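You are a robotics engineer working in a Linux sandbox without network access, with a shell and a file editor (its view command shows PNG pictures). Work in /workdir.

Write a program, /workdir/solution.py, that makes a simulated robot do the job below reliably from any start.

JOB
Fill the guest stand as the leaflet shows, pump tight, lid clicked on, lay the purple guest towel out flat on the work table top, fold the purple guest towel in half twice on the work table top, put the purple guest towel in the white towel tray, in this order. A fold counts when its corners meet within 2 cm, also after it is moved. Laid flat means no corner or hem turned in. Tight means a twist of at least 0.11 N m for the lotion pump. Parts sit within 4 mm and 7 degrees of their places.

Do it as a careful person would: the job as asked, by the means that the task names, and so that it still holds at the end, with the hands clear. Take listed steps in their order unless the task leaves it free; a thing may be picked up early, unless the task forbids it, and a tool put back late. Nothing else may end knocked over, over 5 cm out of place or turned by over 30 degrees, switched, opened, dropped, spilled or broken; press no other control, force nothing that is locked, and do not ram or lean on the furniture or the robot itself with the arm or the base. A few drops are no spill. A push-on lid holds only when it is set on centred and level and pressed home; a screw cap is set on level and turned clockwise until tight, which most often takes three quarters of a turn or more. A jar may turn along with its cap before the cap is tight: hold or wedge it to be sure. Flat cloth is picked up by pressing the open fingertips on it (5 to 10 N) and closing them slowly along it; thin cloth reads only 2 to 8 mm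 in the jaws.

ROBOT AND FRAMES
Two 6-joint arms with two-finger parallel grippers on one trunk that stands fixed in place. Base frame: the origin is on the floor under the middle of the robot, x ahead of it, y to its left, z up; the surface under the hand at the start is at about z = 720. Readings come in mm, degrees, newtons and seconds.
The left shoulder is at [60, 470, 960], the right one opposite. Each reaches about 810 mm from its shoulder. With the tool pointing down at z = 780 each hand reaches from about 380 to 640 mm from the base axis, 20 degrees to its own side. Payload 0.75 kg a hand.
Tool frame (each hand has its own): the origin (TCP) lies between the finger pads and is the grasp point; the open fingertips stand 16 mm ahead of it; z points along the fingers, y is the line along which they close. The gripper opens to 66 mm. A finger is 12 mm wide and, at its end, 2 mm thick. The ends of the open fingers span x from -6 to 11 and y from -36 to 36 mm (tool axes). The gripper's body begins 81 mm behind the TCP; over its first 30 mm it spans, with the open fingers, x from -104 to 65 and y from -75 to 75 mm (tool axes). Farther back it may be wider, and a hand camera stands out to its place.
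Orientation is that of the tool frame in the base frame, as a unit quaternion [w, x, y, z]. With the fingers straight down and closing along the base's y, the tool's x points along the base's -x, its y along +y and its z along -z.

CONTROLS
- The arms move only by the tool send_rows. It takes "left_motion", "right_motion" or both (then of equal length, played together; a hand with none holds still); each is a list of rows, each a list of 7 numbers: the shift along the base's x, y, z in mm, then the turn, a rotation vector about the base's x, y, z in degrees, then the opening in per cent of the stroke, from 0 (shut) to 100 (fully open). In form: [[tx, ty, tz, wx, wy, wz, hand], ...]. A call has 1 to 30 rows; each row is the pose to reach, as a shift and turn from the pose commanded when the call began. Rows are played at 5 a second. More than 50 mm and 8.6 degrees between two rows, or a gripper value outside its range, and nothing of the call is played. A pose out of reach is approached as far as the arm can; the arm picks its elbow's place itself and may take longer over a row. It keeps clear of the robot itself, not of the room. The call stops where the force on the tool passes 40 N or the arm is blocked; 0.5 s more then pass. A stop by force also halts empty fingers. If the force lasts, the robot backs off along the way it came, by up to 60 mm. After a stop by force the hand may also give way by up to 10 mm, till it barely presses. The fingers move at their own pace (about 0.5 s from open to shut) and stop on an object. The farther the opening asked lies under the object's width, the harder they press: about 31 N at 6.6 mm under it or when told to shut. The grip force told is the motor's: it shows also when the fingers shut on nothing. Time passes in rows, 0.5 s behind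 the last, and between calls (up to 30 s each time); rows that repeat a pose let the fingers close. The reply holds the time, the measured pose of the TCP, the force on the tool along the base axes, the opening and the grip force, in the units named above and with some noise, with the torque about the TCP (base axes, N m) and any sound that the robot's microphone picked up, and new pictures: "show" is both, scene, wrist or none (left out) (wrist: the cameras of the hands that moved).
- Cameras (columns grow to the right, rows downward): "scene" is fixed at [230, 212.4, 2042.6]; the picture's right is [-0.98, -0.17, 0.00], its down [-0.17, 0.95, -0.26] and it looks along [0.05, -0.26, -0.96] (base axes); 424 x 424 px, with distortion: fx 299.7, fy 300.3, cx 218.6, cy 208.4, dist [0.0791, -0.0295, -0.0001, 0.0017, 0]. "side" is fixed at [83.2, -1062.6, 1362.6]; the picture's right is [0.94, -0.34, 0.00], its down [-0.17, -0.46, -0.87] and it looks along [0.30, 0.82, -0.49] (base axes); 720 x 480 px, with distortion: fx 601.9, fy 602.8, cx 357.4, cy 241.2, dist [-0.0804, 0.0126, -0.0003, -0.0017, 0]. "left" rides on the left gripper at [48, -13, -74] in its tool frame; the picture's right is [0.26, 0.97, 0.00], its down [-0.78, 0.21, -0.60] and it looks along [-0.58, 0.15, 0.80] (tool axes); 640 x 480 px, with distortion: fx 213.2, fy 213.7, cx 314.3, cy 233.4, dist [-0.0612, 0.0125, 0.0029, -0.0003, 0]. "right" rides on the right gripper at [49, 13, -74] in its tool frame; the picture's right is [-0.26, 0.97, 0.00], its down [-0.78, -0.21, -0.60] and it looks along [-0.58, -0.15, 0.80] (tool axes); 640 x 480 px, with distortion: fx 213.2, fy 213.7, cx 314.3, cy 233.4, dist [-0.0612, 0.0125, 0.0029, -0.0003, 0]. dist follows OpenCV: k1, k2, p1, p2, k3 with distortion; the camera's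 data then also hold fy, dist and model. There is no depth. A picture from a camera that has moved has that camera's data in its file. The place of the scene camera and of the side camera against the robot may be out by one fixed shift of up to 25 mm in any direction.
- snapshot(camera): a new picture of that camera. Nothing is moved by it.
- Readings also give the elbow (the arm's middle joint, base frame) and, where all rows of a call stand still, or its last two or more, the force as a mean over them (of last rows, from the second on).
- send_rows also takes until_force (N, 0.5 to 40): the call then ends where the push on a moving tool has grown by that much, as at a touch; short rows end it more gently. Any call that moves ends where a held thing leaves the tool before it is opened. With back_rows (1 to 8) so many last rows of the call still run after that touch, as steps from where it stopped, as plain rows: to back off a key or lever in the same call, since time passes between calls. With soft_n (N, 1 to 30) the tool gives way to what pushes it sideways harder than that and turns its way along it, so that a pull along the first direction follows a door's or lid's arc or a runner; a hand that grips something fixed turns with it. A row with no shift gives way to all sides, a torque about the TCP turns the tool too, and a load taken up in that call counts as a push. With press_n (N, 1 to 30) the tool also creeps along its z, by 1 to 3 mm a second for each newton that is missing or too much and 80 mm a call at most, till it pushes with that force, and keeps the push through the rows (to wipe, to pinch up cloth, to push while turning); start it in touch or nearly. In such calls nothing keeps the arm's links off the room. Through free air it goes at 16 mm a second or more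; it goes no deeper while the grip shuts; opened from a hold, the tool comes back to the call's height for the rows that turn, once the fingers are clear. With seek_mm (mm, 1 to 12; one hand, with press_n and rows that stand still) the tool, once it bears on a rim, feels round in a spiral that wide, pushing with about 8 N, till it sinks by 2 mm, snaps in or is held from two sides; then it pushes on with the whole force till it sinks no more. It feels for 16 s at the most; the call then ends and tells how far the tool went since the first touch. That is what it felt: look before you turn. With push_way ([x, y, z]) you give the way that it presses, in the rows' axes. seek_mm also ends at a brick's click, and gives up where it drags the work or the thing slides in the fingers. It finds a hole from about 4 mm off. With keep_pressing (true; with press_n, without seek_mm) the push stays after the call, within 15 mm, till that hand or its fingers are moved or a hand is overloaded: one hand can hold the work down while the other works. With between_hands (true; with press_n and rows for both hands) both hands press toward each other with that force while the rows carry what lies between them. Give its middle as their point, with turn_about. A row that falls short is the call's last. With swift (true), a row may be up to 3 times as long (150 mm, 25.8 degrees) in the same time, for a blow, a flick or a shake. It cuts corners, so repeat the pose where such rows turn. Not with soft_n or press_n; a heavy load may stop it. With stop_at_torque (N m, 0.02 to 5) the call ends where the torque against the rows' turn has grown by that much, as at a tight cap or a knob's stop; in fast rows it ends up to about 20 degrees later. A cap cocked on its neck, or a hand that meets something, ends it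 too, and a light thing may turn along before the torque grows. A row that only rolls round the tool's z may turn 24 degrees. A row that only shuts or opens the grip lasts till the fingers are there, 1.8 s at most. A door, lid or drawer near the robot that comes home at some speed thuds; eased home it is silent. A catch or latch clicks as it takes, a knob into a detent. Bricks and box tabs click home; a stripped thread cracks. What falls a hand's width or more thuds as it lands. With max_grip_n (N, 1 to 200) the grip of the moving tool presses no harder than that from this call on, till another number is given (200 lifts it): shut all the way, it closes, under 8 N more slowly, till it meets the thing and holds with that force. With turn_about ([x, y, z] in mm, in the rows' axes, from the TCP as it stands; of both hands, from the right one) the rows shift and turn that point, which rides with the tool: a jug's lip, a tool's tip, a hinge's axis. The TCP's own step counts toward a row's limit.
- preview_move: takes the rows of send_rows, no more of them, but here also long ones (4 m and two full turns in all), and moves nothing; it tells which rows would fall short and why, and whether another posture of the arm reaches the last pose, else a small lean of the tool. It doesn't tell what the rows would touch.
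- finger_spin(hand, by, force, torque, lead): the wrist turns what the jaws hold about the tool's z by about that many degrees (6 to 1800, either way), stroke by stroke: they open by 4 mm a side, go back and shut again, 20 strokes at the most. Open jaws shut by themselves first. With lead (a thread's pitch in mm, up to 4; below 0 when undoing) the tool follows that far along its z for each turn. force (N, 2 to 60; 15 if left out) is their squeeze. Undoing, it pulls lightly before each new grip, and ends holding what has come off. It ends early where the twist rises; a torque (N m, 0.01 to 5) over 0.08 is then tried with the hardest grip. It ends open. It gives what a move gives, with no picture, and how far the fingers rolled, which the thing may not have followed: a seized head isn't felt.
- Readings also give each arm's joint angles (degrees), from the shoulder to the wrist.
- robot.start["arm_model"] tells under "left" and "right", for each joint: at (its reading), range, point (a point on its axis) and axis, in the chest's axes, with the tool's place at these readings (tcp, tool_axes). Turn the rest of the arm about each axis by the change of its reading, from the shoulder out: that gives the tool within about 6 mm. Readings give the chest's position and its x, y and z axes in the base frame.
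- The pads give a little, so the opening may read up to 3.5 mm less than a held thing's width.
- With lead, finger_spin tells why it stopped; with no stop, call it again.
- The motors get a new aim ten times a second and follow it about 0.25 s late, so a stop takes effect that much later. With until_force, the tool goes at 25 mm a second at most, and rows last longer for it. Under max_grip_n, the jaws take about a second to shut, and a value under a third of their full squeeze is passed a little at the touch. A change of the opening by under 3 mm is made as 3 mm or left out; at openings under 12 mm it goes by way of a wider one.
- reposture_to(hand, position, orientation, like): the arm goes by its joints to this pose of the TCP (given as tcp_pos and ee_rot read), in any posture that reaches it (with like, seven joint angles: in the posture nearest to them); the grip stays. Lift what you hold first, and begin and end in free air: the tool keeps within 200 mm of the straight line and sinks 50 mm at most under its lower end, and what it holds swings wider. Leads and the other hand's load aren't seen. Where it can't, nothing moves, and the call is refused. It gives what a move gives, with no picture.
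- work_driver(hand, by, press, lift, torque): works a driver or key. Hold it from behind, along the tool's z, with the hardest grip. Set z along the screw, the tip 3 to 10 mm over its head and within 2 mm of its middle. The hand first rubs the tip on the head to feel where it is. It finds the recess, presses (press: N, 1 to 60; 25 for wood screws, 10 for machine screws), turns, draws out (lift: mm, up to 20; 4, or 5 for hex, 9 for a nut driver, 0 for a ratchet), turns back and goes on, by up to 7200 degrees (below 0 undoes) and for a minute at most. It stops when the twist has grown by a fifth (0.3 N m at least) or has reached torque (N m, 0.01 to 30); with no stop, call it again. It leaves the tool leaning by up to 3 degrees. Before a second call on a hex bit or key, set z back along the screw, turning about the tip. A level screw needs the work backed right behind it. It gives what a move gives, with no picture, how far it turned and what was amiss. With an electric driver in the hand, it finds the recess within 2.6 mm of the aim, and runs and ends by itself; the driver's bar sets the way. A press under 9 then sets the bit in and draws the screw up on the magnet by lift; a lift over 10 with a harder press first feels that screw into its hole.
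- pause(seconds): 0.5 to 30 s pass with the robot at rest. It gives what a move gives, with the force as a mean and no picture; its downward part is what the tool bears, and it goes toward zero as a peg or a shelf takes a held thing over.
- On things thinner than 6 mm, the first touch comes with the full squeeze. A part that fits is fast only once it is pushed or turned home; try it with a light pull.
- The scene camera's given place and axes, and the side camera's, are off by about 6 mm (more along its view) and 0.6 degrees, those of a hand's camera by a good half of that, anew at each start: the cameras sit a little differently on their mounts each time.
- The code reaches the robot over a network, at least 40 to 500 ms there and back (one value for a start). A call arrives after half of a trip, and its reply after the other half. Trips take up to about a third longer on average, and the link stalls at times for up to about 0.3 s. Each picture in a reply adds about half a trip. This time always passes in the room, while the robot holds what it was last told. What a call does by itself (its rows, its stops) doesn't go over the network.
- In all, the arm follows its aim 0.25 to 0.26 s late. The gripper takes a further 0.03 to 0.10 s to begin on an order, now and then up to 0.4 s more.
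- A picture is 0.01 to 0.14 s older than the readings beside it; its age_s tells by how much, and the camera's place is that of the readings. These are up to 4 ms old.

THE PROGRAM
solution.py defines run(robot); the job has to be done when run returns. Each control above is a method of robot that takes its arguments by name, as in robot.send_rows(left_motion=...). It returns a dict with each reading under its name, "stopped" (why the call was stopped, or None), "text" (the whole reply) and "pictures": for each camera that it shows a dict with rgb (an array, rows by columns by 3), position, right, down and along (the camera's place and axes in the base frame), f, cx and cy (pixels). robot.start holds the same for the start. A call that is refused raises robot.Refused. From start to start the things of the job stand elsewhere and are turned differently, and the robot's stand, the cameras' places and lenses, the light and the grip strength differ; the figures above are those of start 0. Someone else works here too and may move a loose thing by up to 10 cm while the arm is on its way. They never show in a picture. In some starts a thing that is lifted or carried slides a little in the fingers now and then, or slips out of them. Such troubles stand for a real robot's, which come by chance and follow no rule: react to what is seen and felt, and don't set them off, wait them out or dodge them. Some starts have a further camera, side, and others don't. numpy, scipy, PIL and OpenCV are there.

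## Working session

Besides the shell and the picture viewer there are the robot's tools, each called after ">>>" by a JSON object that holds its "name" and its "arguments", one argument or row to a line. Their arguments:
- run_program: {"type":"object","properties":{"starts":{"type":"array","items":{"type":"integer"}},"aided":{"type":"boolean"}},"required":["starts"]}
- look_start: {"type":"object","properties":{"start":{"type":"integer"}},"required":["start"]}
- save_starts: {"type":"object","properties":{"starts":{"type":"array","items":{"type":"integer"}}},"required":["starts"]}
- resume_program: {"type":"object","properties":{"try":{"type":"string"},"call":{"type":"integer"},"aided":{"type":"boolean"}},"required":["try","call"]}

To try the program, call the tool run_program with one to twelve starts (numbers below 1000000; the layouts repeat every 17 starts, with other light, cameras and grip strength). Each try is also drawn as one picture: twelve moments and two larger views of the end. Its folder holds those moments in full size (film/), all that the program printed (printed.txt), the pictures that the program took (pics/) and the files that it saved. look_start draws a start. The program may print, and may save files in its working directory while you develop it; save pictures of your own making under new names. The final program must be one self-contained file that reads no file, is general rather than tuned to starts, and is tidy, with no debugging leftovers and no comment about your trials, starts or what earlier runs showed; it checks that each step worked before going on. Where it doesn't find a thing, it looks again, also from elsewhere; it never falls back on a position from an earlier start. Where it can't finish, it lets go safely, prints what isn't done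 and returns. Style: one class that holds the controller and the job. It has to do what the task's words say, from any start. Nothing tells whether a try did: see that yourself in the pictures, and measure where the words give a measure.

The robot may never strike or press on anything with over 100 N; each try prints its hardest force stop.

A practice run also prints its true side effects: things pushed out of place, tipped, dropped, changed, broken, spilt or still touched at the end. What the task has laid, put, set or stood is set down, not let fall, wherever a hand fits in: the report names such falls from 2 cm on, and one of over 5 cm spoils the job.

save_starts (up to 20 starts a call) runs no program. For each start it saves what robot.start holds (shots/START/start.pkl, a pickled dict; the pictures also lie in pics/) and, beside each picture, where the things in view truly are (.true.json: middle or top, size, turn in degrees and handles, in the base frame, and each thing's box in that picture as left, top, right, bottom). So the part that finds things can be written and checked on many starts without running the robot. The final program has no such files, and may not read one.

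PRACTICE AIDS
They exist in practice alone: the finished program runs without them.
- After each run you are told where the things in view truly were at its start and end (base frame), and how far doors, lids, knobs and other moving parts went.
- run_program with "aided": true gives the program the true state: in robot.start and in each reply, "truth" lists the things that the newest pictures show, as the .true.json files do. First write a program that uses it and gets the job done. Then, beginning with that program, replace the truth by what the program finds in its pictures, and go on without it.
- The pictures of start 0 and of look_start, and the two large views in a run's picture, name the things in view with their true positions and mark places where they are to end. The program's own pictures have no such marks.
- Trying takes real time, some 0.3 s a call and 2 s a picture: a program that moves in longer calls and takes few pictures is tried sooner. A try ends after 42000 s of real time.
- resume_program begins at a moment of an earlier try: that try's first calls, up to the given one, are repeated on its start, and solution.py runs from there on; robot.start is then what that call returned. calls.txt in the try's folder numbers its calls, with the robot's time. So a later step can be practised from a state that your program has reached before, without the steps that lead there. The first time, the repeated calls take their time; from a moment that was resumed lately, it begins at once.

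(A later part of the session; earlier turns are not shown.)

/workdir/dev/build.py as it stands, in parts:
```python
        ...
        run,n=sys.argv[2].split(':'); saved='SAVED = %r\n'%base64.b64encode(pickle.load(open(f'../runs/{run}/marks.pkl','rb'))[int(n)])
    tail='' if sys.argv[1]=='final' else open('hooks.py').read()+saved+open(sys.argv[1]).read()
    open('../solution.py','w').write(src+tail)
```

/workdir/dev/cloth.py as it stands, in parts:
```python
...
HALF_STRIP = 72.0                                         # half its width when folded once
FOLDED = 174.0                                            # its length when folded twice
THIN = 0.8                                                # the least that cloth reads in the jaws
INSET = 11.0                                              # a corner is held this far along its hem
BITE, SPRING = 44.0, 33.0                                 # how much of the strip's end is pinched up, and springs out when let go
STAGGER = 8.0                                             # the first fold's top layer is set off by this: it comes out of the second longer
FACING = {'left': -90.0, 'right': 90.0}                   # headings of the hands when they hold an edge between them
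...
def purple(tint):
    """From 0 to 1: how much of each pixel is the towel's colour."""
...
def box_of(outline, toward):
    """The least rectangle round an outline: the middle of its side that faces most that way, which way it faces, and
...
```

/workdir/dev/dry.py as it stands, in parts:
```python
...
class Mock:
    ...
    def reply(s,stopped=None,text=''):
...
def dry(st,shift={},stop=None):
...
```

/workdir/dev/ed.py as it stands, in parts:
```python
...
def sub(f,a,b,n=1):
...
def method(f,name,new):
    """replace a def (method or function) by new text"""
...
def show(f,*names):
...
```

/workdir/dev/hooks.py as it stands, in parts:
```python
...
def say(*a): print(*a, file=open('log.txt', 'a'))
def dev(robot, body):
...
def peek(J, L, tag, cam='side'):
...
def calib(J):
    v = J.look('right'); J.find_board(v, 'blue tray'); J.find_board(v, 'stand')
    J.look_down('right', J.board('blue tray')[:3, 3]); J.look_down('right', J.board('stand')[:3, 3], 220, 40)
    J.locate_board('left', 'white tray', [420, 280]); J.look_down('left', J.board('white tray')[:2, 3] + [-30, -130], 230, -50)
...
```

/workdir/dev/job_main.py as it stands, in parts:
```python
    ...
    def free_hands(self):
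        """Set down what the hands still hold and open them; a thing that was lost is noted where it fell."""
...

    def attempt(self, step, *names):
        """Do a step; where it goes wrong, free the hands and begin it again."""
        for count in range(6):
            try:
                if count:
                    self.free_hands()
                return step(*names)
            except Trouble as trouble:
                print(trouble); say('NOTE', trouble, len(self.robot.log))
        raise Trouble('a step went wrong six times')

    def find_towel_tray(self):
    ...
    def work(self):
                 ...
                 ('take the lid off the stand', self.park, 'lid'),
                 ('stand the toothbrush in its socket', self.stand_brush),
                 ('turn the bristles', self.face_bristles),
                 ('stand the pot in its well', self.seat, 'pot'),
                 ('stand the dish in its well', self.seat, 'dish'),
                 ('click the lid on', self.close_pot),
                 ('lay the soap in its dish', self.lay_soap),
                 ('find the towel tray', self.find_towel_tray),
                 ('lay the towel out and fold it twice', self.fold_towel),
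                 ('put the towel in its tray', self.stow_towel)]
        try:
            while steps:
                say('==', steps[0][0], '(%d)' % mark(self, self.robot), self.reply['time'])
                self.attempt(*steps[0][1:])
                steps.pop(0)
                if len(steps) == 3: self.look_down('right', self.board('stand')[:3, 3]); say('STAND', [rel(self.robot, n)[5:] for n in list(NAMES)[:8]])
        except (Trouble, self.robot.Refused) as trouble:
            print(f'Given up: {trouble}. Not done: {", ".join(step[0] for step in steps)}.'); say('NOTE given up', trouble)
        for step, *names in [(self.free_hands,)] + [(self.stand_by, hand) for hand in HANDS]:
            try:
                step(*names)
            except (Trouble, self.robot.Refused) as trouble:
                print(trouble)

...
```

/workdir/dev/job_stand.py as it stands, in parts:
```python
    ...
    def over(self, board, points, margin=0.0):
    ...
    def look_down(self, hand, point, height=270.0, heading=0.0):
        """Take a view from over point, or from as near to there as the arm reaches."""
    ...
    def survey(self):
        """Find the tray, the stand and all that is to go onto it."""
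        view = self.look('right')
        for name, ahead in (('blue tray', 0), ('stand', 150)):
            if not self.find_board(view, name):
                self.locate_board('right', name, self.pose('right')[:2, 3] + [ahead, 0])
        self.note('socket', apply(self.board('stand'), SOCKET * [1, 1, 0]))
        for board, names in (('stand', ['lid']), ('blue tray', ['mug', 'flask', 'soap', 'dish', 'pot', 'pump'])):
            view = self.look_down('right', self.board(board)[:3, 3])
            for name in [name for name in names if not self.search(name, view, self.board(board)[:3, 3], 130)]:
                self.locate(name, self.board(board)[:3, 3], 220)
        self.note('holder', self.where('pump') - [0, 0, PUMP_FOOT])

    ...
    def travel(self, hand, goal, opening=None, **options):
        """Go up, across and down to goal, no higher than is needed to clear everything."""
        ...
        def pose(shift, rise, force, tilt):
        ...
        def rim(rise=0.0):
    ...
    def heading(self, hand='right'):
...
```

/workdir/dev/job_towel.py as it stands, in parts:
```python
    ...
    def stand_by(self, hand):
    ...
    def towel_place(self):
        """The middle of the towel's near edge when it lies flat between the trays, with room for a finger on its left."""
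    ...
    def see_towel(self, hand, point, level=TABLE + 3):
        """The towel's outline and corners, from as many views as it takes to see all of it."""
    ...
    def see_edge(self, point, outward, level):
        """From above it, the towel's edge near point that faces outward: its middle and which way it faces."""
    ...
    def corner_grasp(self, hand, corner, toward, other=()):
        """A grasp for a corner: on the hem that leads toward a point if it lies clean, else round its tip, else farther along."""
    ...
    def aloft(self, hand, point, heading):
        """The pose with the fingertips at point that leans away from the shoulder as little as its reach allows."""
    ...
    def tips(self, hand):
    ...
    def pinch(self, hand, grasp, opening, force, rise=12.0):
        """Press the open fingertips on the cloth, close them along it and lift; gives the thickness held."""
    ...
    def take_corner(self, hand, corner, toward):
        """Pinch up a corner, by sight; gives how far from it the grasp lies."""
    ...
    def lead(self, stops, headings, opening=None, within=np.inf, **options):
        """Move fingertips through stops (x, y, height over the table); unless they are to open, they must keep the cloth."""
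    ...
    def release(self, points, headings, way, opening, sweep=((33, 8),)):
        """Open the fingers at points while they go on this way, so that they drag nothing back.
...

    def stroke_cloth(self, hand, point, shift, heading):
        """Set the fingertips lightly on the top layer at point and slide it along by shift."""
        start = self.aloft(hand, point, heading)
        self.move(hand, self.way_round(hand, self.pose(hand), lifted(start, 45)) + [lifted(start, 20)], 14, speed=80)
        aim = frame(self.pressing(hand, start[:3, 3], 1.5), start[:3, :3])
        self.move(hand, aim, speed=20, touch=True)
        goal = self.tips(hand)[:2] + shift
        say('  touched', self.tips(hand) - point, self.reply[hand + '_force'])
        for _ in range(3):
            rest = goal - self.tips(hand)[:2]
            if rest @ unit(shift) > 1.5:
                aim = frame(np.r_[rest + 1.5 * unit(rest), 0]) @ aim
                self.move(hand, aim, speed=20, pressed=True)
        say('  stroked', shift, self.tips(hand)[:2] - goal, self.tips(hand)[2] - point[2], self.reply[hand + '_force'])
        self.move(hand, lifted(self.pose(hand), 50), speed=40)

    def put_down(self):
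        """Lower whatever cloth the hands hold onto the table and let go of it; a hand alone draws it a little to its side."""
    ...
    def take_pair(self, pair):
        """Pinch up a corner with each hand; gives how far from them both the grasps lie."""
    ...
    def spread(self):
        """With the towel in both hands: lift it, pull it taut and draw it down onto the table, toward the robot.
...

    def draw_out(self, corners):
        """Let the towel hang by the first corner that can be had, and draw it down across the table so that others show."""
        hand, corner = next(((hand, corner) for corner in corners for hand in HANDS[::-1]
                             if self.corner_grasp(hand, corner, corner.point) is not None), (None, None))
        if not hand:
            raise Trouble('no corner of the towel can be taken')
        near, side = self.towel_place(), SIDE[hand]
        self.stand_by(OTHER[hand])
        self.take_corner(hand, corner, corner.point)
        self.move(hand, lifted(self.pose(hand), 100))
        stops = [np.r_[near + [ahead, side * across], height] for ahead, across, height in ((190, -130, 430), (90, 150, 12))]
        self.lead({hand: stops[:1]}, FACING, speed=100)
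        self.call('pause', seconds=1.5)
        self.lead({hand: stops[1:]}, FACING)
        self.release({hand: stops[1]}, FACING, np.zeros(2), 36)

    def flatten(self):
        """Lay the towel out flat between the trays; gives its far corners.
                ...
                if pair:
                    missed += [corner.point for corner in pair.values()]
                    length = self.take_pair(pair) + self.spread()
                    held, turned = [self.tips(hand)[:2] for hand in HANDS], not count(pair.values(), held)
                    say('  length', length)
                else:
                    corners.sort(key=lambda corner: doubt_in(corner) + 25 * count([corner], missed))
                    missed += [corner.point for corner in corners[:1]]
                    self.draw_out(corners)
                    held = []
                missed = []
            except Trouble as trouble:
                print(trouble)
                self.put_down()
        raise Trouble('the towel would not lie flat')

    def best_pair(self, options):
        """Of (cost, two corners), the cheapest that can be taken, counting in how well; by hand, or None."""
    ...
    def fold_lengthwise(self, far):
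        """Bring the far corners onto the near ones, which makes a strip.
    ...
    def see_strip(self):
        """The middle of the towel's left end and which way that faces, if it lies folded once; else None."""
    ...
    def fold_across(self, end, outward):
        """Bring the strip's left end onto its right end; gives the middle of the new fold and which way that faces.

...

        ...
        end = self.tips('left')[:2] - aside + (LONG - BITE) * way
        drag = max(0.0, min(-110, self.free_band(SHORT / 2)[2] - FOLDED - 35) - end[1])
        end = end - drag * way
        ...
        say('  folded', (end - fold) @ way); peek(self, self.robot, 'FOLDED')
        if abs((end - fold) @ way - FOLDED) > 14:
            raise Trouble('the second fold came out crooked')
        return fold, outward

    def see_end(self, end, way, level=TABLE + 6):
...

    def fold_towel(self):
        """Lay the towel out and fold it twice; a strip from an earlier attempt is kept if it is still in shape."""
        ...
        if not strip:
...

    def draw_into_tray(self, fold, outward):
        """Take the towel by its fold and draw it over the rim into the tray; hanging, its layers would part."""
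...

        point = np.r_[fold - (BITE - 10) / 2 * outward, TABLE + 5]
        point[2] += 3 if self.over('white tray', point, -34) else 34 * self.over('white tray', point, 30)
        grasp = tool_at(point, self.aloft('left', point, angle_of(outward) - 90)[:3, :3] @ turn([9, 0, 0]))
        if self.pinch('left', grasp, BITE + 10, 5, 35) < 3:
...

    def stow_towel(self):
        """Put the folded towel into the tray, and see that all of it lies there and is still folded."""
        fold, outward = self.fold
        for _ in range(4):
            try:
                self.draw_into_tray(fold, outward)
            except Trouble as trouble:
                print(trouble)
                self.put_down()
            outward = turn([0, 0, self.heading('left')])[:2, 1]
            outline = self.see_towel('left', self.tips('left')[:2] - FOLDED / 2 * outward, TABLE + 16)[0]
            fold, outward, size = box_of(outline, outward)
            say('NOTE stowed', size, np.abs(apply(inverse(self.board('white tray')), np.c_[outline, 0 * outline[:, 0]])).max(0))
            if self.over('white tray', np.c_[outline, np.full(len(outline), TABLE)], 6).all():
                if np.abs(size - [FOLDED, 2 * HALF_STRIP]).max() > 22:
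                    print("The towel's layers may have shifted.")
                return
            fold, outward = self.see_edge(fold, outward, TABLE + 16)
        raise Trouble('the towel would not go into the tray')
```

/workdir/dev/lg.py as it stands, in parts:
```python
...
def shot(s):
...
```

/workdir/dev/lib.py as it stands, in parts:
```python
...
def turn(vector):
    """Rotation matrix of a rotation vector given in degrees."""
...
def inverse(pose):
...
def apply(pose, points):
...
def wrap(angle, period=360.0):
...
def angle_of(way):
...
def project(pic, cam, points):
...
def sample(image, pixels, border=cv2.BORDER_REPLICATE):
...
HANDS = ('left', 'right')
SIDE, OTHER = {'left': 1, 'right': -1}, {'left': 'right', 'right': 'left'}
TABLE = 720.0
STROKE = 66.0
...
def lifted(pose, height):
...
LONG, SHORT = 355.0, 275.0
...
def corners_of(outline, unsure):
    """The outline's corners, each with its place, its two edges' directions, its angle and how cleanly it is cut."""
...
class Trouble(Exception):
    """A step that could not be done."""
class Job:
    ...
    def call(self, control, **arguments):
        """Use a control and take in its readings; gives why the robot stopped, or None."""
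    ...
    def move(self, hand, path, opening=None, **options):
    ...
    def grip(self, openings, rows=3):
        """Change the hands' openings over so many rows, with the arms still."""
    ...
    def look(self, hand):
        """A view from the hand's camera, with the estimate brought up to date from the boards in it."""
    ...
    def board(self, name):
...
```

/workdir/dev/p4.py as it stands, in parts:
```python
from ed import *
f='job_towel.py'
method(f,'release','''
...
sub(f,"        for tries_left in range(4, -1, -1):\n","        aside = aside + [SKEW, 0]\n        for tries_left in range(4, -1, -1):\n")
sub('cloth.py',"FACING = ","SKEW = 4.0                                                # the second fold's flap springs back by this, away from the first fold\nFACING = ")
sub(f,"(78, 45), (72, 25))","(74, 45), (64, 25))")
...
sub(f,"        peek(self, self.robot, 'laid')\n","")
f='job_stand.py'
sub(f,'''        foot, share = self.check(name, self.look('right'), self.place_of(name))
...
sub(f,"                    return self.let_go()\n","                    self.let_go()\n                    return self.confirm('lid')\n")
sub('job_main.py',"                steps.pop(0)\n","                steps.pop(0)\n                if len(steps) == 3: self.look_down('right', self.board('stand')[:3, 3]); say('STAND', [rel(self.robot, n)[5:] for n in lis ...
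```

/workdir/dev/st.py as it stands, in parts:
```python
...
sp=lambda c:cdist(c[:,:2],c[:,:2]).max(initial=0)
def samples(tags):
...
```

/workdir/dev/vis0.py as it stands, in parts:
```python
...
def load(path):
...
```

```bash
cd /workdir/dev && cat > p140.py <<'E'
from ed import *
sub('cloth.py',"BITE, SPRING = 44.0, 33.0 ","BITE, SPRING = 44.0, 38.0 ")
sub('cloth.py',"STAGGER = 8.0 ","STAGGER = 9.0 ")
sub('cloth.py',"FOLDED = 174.0   ","FOLDED = 178.0   ")
sub('cloth.py',"THIN = 0.8 ","MEETING = 20.0                                            # how far apart its corners may then be\nTHIN = 0.8 ")
open('cloth.py','a').write('''

def stack_of(fold, outward):
    """Where the corners of the twice folded towel belong, and the two ways that its hems run from there."""
    axes = np.array([[outward[1], -outward[0]], outward])
    return fold - [HALF_STRIP, FOLDED] @ axes + 5 * axes.sum(0), axes


def hem_runs(image, cloth, shown):
    """For each cell of a picture of cloth, how far (mm) a sharp edge runs on from it along the rows."""
    slope = np.linalg.norm(cv2.GaussianBlur(np.gradient(image, axis=0), (7, 1), 0), axis=2)
    edge = (slope > 4.5 * np.median(slope[cloth > 0])) & (slope >= widened(slope, 7, 1)) & \\
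        (slope > 0.35 * widened(slope, 19, 1)) & shown & (widened(cloth, 9, 9) > 0)
    edge, run = widened(edge.astype(np.uint8), 3, 1), np.zeros_like(slope)
    for k in range(run.shape[1] - 2, -1, -1):
        run[:, k] = (widened(run[:, k + 1], 1 + 2 * (k % 2), 1)[:, 0] + 0.5) * (0.6 + 0.4 * edge[:, k])
    return run


def widened(image, rows, columns):
    return cv2.dilate(image, np.ones((rows, columns), np.uint8))


def layer_corners(view, point, axes, level):
    """The corners of the folded towel's layers that show from above point: where two hems end together."""
    steps = np.arange(-45, 70, 0.5)
    points = point + steps[:, None, None] * axes[0] + steps[None, :, None] * axes[1]
    pixels = project(view.pic, view.cam, np.dstack([points, np.full(points.shape[:2], level)]))
    shown = sample(1 - view.hidden, pixels, cv2.BORDER_CONSTANT) > 0
    cloth = shown & (sample(purple(view.tint), pixels) > 0.5)
    cloth = cv2.morphologyEx(cloth.astype(np.uint8), cv2.MORPH_OPEN, np.ones((5, 5), np.uint8))
    if not cloth.any():
        return np.zeros((0, 2))
    image = sample(np.sqrt(view.pic['rgb'].astype(np.float32) + 20), pixels)
    image = cv2.GaussianBlur(image, (0, 0), 1.3) - cv2.GaussianBlur(image, (0, 0), 5)
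    runs = [hem_runs(*(part.swapaxes(0, k) for part in (image, cloth, shown))).swapaxes(0, k).copy() for k in (0, 1)]
    around = [widened(run, 9, 9) for run in runs]
    return np.concatenate([points[(runs[k] > 14) & (runs[k] >= around[k]) & (around[1 - k] > 2.5)] + 1.5 * axes[1 - k] for k in (0, 1)])
''')
f='job_towel.py'
method(f,'stroke_cloth','')
method(f,'draw_out','''    def draw_out(self, hand):
        """Let the towel hang from one hand, and draw it down across the table so that its corners show."""
        near, side = self.towel_place(), SIDE[hand]
        self.move(hand, lifted(self.pose(hand), 100))
        spots = (np.clip(self.tips(hand)[:2] - near, [70, -250], [240, 280]), [190, -130 * side], [90, 150 * side])
        stops = [np.r_[near + spot, height] for spot, height in zip(spots, (330, 430, 12))]
        self.lead({hand: stops[:1]}, {hand: self.heading(hand)}, speed=100)
        self.lead({hand: stops[1:2]}, FACING, speed=100)
        self.call('pause', seconds=1.5)
        self.lead({hand: stops[2:]}, FACING)
        self.release({hand: stops[2]}, FACING, np.zeros(2), 36)

    def take_anyhow(self, outline, corners):
        """Pinch up the first corner that can be had, or else the top of what lies in the tray; gives the hand."""
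        for corner in corners:
            for hand in HANDS[::-1]:
                if self.corner_grasp(hand, corner, corner.point) is not None:
                    self.stand_by(OTHER[hand])
                    self.take_corner(hand, corner, corner.point)
                    return hand
        if outline[:, 1].mean() < self.towel_place()[1] - 80:
            raise Trouble('no corner of the towel can be taken')
        self.take_top(np.maximum(outline.mean(0), self.towel_place() - [0, 80]), 0)
        return 'left'

    def take_top(self, point, heading):
        """With the left hand, pinch up the top layer alone, which takes a light touch; failing that, whatever comes."""
        self.stand_by('right')
        grasp = self.aloft('left', np.r_[point, self.bed(point, -14) + 14], heading)
        self.travel('left', lifted(grasp, 75), 32)
        for force, least, most in ((3, 2.8, 5.2), (3, 2.8, STROKE), (7, 2.8, STROKE), (12, THIN, STROKE), (17, THIN, STROKE)):
            if least < self.pinch('left', grasp, 32, force, 25) < most:
                return
            self.move('left', lifted(grasp, 8), speed=40)
            self.grip({'left': 32}, 5)
        raise Trouble('the towel could not be pinched up')

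    def bed(self, point, margin):
        """The height of what the towel lies on at point: the table, the tray's floor or, outside margin, its rim."""
        spot = np.r_[point, TABLE]
        return TABLE + (3 if self.over('white tray', spot, margin) else 34 * self.over('white tray', spot, -margin))
''')
sub(f,"self.draw_out(corners)","self.draw_out(self.take_anyhow(outline, corners))")
sub(f,"""        if abs((end - fold) @ way - FOLDED) > 14:
            raise Trouble('the second fold came out crooked')
        return fold, outward
""","""        self.fold = fold, outward
        return abs((end - fold) @ way - FOLDED) < 13 and self.corners_meet()
""")
sub(f,"gives the middle of the new fold and which way that faces.","tells whether that came out true.")
sub(f,"FOLDED - 35) - end[1]","FOLDED - 31) - end[1]")
method(f,'fold_towel','''    def see_layers(self, height=180, aside=0):
        """The corners of the folded towel's layers, as far as they show from above."""
        point, axes = stack_of(*self.fold)
        view = self.look_down('left', point, height, angle_of(axes.sum(0)) + aside)
        return layer_corners(view, point, axes, self.bed(point, 0) + 13)

    def corners_meet(self):
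        """Whether the folded towel's corners meet; as a shadow may pass for a hem, it is looked at twice if need be."""
        for height, aside in ((180, 0), (165, -25)):
            corners = self.see_layers(height, aside)
            say('NOTE layers', len(corners), round(cdist(corners, corners).max(initial=0)), len(self.robot.log))
            if len(corners) and cdist(corners, corners).max() < MEETING:
                return True
        return False

    def unfold(self):
        """Lift the twice folded towel by its top layer, inside all its corners, and draw it out on the table."""
        self.fold = self.see_edge(*self.fold, TABLE + 15)
        point, axes = stack_of(*self.fold)
        inside = ((self.see_layers() - point) @ axes.T).max(0, initial=0).clip(0, 35) + 12
        self.fold, self.hem = None, []
        self.take_top(point + inside @ axes, angle_of(axes.sum(0)))
        self.draw_out('left')

    def fold_towel(self):
        """Lay the towel out and fold it twice; a strip from an earlier attempt is kept if it is still in shape."""
        if self.fold:
            self.unfold()
        strip = self.hem and self.see_strip()
        if not strip:
            self.fold_lengthwise(self.flatten())
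            strip = self.see_strip()
        if not strip:
            raise Trouble('the first fold came out crooked')
        if not self.fold_across(*strip):
            raise Trouble('the second fold came out crooked')
''')
sub(f,"""        self.fold = self.see_edge(*self.fold, TABLE + 15)
        point, axes = stack_of(*self.fold)
        inside""","""        point, axes = stack_of(*self.fold)
        inside""")
sub(f,"""        point = np.r_[fold - (BITE - 10) / 2 * outward, TABLE + 5]
        point[2] += 3 if self.over('white tray', point, -34) else 34 * self.over('white tray', point, 30)
""","""        point = fold - (BITE - 10) / 2 * outward
        point = np.r_[point, self.bed(point, -32) + 5]
""")
method(f,'stow_towel','''    def stow_towel(self):
        """Put the folded towel into the tray, and see that all of it lies there and is still folded."""
        for _ in range(4):
            try:
                self.draw_into_tray(*self.fold)
            except Trouble as trouble:
                print(trouble)
                self.put_down()
            outward = turn([0, 0, self.heading('left')])[:2, 1]
            outline = self.see_towel('left', self.tips('left')[:2] - FOLDED / 2 * outward, TABLE + 16)[0]
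            *self.fold, size = box_of(outline, outward)
            say('NOTE stowed', size, np.abs(apply(inverse(self.board('white tray')), np.c_[outline, 0 * outline[:, 0]])).max(0))
            if (np.abs(size - [FOLDED + 2, 2 * HALF_STRIP]) > [15, 12]).any() or not self.corners_meet():
                raise Trouble("the towel's layers have shifted")
            if self.over('white tray', np.c_[outline, np.full(len(outline), TABLE)], 2).all():
                return
            self.fold = self.see_edge(*self.fold, TABLE + 16)
        raise Trouble('the towel would not go into the tray')

    def put_towel_away(self):
        self.fold_towel()
        self.stow_towel()
''')
f='job_main.py'
method(f,'attempt','''    def attempt(self, step, *names):
        """Do a step; where it goes wrong, free the hands and begin it again."""
        for count in range(14 if step == self.put_towel_away else 6):
            try:
                if count:
                    self.free_hands()
                return step(*names)
            except Trouble as trouble:
                print(trouble); say('NOTE', trouble, len(self.robot.log), self.reply['time'])
        raise Trouble('a step went wrong again and again')
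''')
sub(f,"""                 ('lay the towel out and fold it twice', self.fold_towel),
                 ('put the towel in its tray', self.stow_towel)]""","""                 ('lay the towel out, fold it twice and put it in its tray', self.put_towel_away)]""")
sub(f,"if len(steps) == 3:","if len(steps) == 2:")
sub('job_stand.py','''        view = self.look('right')
        for name, ahead in (('blue tray', 0), ('stand', 150)):
''','''        view = self.look('right')
        self.stand_by('left')
        for name, ahead in (('blue tray', 0), ('stand', 150)):
''')
sub('hooks.py',"v = J.look('right'); J.find_board","v = J.look('right'); J.stand_by('left'); J.find_board")
E
PYTHONPATH=. python p140.py && python ed.py job_towel.py spread | head -12; cat e6.py dry2.py dry3.py; grep -n "stand_by" job_stand.py; for s in 0 5 9 16; do python -c "
import pickle;d=pickle.load(open('../shots/$s/start.pkl','rb'));print(d['left_tcp_pos'],d['right_tcp_pos'])"; done
```

```text
    def spread(self):
        """With the towel in both hands: lift it, pull it taut and draw it down onto the table, toward the robot.

        Each hand faces along the hem about as it did when it took it, so that no corner is twisted. Held by a short
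        hem it is laid aslant, so that both hands can get at a long one. Gives the length of cloth between the hands."""
        def both(*stops):
            return {hand: [turn([0, 0, slant]) @ [ahead, SIDE[hand] * width / 2, height] + np.r_[near, 0] for ahead, width, height in stops]
                    for hand in HANDS}

        near, slant, span, headings, lifts = self.towel_place(), 0, np.clip(self.span() - 15, 225, 345), {}, {}
        for hand in HANDS:
            away = abs(wrap(self.heading(hand) - angle_of(self.tips(OTHER[hand]) - self.tips(hand)))) > 100
def body(J, L):
    if not SAVED: calib(J)
    else: J.adrift = set(); pass
    J.attempt(J.fold_towel); J.stow_towel()
def run(robot): dev(robot, body)
from dry import *
lib.peek=lambda *a:None; lib.show_corners=lambda *a:None; lib.say=lambda *a:print(*a) if 'NOTE' in str(a[0]) else None
def rect(x0,y0,a,b):
    c=np.array([(x0,y0),(x0+a,y0),(x0+a,y0+b),(x0,y0+b)]); o=np.concatenate([np.linspace(p,q,int(np.linalg.norm(q-p)/2),endpoint=False) for p,q in zip(c,np.roll(c,-1,0))]); return o,np.zeros(len(o),bool)
for st in map(int,sys.argv[1:]):
    J=dry(st,stop='mug'); m=J.robot; T=shot(st)[1]; t=T['white towel tray']; J.state[J.part['white tray']]=[*t['centre'][:2],wrap(t['yaw']+90,90)]; J.known.add('white tray'); m.skip=[]; m.width=3
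    p=J.towel_place(); O=[rect(p[0],p[1]-LONG/2,SHORT,LONG)]; lib.towel_outline=lambda *a:O[0]
    t0=time.process_time()
    far=J.flatten(); cs=corners_of(*O[0]); pair=J.best_pair([(0,e) for e in combinations(cs,2)]); print(st,p,J.take_pair(pair),J.spread())
    J.fold_lengthwise(far); O[0]=rect(p[0],p[1]-LONG/2,144,LONG); s=J.see_strip(); m.width=7
    J.see_end=lambda e,w,*a:(e,w); J.see_edge=lambda p,o,l:(p,o)
    f=J.fold_across(*s); J.draw_into_tray(*f)
    O[0]=rect(p[0]+40,p[1]-90,200,190); cs=corners_of(*O[0]); pair=J.best_pair([(0,e) for e in combinations(cs,2)]); print({h:c.point for h,c in pair.items()},J.take_pair(pair)); J.put_down()
    J.take_corner('left',pair['left'],pair['right'].point); J.put_down(); J.draw_out(cs); print('ok',m.t,time.process_time()-t0)
"""smoke test of a towel tail: python dry3.py tail start"""
from dry import *
lib.peek=lambda *a:None; lib.show_corners=lambda *a:None; lib.say=lambda *a:print(*a) if re.match('NOTE|  (touched|stroked)',str(a[0])) else None
import re
def rect(x0,y0,a,b):
    c=np.array([(x0,y0),(x0+a,y0),(x0+a,y0+b),(x0,y0+b)]); o=np.concatenate([np.linspace(p,q,int(np.linalg.norm(q-p)/2),endpoint=False) for p,q in zip(c,np.roll(c,-1,0))]); return o,np.zeros(len(o),bool)
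st=int(sys.argv[2]); J=dry(st,stop='mug'); m=J.robot; T=shot(st)[1]; t=T['white towel tray']; J.state[J.part['white tray']]=[*t['centre'][:2],wrap(t['yaw']+90,90)]; J.known.add('white tray'); m.skip=[]; m.width=7
p=J.towel_place(); O=[rect(p[0],p[1]-LONG/2,SHORT,LONG)]; lib.towel_outline=lambda *a:O[0]
fl=J.fold_lengthwise
def f(far): fl(far); O[0]=rect(p[0],p[1]-LONG/2,144,LONG)
J.fold_lengthwise=f; J.see_end=lambda e,w,*a:(e,w); J.see_edge=lambda p,o,l:(p,o)
lib.calib=lambda J:None; lib.mark=lambda *a:0; lib.tw=lambda L:(np.array([[p[0],p[1]-177,723],[p[0]+9,p[1]-177,723],[p[0]+9,p[1]+177,723],[p[0],p[1]+177,723]]),1,1)
exec(open(sys.argv[1]).read(),lib.__dict__); lib.body(J,m); print('ok',m.t)
96:        self.stand_by('left')
[283.0, -46.9, 934.4] [355.8, -372.5, 1046.0]
[286.3, -14.1, 935.0] [332.2, -365.2, 975.7]
[287.9, -6.5, 1046.2] [408.0, -440.2, 989.5]
[349.6, 37.1, 970.5] [297.8, -344.8, 963.8]
```

```bash
cd /workdir/dev && cat > p141.py <<'E'
from ed import *
f='job_towel.py'
sub(f,'''    def see_layers(self''','''    def see_folded(self, fold, outward):
        """Find the twice folded towel, whose fold is about there; gives its outline and its size."""
        outline = self.see_towel('left', fold - FOLDED / 2 * outward, TABLE + 16)[0]
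        *self.fold, size = box_of(outline, outward)
        return outline, size

    def see_layers(self''')
sub(f,"""        point, axes = stack_of(*self.fold)
        inside = ((self.see_layers() - point) @ axes.T).max(0, initial=0).clip(0, 35) + 12
        self.fold, self.hem = None, []
        self.take_top(point + inside @ axes, angle_of(axes.sum(0)))
""","""        self.see_folded(*self.fold)
        point, axes = stack_of(*self.fold)
        inside = ((self.see_layers() - point) @ axes.T).max(0, initial=0).clip(0, 35) + 12
        self.take_top(point + inside @ axes, angle_of(axes.sum(0)))
        self.fold, self.hem = None, []
""")
method(f,'stow_towel','''    def stow_towel(self):
        """Put the folded towel into the tray, and see that all of it lies there and is still folded."""
        for _ in range(4):
            try:
                self.draw_into_tray(*self.see_edge(*self.fold, TABLE + 15))
            except Trouble as trouble:
                print(trouble)
                self.put_down()
            outline, size = self.see_folded(self.tips('left')[:2], turn([0, 0, self.heading('left')])[:2, 1])
            say('NOTE stowed', size, np.abs(apply(inverse(self.board('white tray')), np.c_[outline, 0 * outline[:, 0]])).max(0))
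            if (np.abs(size - [FOLDED + 2, 2 * HALF_STRIP]) > [15, 12]).any() or not self.corners_meet():
                raise Trouble("the towel's layers have shifted")
            if self.over('white tray', np.c_[outline, np.full(len(outline), TABLE)], 2).all():
                return
        raise Trouble('the towel would not go into the tray')
''')
E
PYTHONPATH=. python p141.py
cat > e24.py <<'E'
class Cap(Exception): pass
def body(J, L):
    call, cap = J.call, [1900]
    def capped(*a, **k):
        if J.reply['time'] > cap[0]: raise Cap()
        return call(*a, **k)
    J.call = capped
    global mark
    old = mark
    def mark(J, L):
        kept = {k: J.__dict__.pop(k) for k in ('call',)}; n = old(J, L); J.__dict__.update(kept); return n
    try:
        calib(J); J.attempt(J.put_towel_away); J.stand_by('left'); peek(J, L, 'END')
    except Cap: say('NOTE capped'); print('CAPPED')
def run(robot): dev(robot, body)
E
cat > dry2.py <<'E'
from dry import *
lib.peek=lambda *a:None; lib.show_corners=lambda *a:None; lib.say=lambda *a:print(*a) if 'NOTE' in str(a[0]) else None
def rect(x0,y0,a,b):
    c=np.array([(x0,y0),(x0+a,y0),(x0+a,y0+b),(x0,y0+b)]); o=np.concatenate([np.linspace(p,q,int(np.linalg.norm(q-p)/2),endpoint=False) for p,q in zip(c,np.roll(c,-1,0))]); return o,np.zeros(len(o),bool)
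for st in map(int,sys.argv[1:]):
    J=dry(st,stop='mug'); m=J.robot; T=shot(st)[1]; t=T['white towel tray']; J.state[J.part['white tray']]=[*t['centre'][:2],wrap(t['yaw']+90,90)]; J.known.add('white tray'); m.skip=[]; m.width=3
    p=J.towel_place(); O=[rect(p[0],p[1]-LONG/2,SHORT,LONG)]; lib.towel_outline=lambda *a:O[0]
    t0=time.process_time()
    far=J.flatten(); cs=corners_of(*O[0]); pair=J.best_pair([(0,e) for e in combinations(cs,2)]); print(st,p,J.take_pair(pair),J.spread())
    J.fold_lengthwise(far); O[0]=rect(p[0],p[1]-LONG/2,144,LONG); s=J.see_strip(); m.width=7
    J.see_end=lambda e,w,*a:(e,w); J.see_edge=lambda p,o,l:(p,o)
    print(J.fold_across(*s)); O[0]=rect(p[0],p[1]-LONG/2+60,144,178); f=J.fold; m.width=4; J.unfold(); J.fold=f
    O[0]=rect(t['centre'][0]-72,t['centre'][1]-89,144,178)
    try: J.stow_towel()
    except Trouble as e: print(e)
    J.unfold(); J.draw_out(J.take_anyhow(O[0][0],corners_of(*O[0])))
    O[0]=rect(p[0]+40,p[1]-90,200,190); cs=corners_of(*O[0]); pair=J.best_pair([(0,e) for e in combinations(cs,2)]); print({h:c.point for h,c in pair.items()},J.take_pair(pair)); J.put_down()
    J.take_corner('left',pair['left'],pair['right'].point); J.put_down(); J.draw_out(J.take_anyhow(O[0][0],cs)); print('ok',m.t,time.process_time()-t0)
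E
python build.py e24.py && python dry2.py 0 4 2>&1 | tail -30 && cat > t95.py <<'E'
import st,lib
from dd import *
for name,v,c,ax in st.samples(['table','tray']):
    p=c[:,:2].mean(0); z=c[:,2].mean(); print(round(st.sp(st.layer_corners(v,p,ax,z))),round(st.sp(lib.layer_corners(v,p,ax,z))),end='; ')
E
python t95.py
```

```text
0 [254. -70.] 32.55764119219941 361.99797511332486
NOTE deep [-6. -7.]
NOTE aside [0. 0.] 7
NOTE h 122
NOTE slid 0
NOTE slid 0
NOTE short 0
Traceback (most recent call last):
  File "/workdir/dev/dry2.py", line 12, in <module>
    print(J.fold_across(*s)); O[0]=rect(p[0],p[1]-LONG/2+60,144,178); f=J.fold; m.width=4; J.unfold(); J.fold=f
          ~~~~~~~~~~~~~^^^^
  File "/workdir/dev/lib.py", line 2246, in fold_across
    return abs((end - fold) @ way - FOLDED) < 13 and self.corners_meet()
                                                     ~~~~~~~~~~~~~~~~~^^
  File "/workdir/dev/lib.py", line 2270, in corners_meet
    corners = self.see_layers(height, aside)
  File "/workdir/dev/lib.py", line 2265, in see_layers
    return layer_corners(view, point, axes, self.bed(point, 0) + 13)
  File "/workdir/dev/lib.py", line 789, in layer_corners
    pixels = project(view.pic, view.cam, np.dstack([points, np.full(points.shape[:2], level)]))
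                     ^^^^^^^^
AttributeError: 'types.SimpleNamespace' object has no attribute 'pic'
42 42; 46 46; 6 6; 9 9; 31 31; 24 24; 15 15; 39 39; 15 15; 12 12; 17 17; 13 13; 30 30; 23 23; 19 19; 16 16; 28 28; 38 38; 34 34; 25 25; 18 18; 
```

```bash
cd /workdir/dev && sed -i 's/^lib.peek=lambda \*a:None;/lib.layer_corners=lambda v,p,a,l:p+np.array([[0,0],[5,5.]]); lib.peek=lambda *a:None;/' dry2.py && python dry2.py 0 4 9 2>&1 | grep -v "NOTE [dahs][esl h]" | tail -30; python dry.py 0 10 | tail -4
```

```text
0 [254. -70.] 32.55764119219941 361.99797511332486
NOTE layers 2 7 54
True
NOTE stowed [178. 144.] [ 79.  95. 720.]
NOTE layers 2 7 81
{'left': array([494.,  30.]), 'right': array([ 294., -160.])} 32.55764119219941
ok 414.2 8.075085607
4 [254. -88.] 32.55764119219941 362.0083130564204
NOTE layers 2 7 55
True
NOTE stowed [178. 144.] [ 79.  95. 720.]
NOTE layers 2 7 82
{'left': array([494.,  12.]), 'right': array([ 294., -178.])} 32.55764119219941
ok 413.6 8.185001708
Traceback (most recent call last):
  File "/workdir/dev/dry2.py", line 6, in <module>
    J=dry(st,stop='mug'); m=J.robot; T=shot(st)[1]; t=T['white towel tray']; J.state[J.part['white tray']]=[*t['centre'][:2],wrap(t['yaw']+90,90)]; J.known.add('white tray'); m.skip=[]; m.width=3
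                                                      ~^^^^^^^^^^^^^^^^^^^^
KeyError: 'white towel tray'
0 338 brush:j4=85 | pot:L8 | dish:clr-1 | lid:L7
10 346 brush:j4=83 | pot:L16 | dish:clr-2 | lid:L15
```

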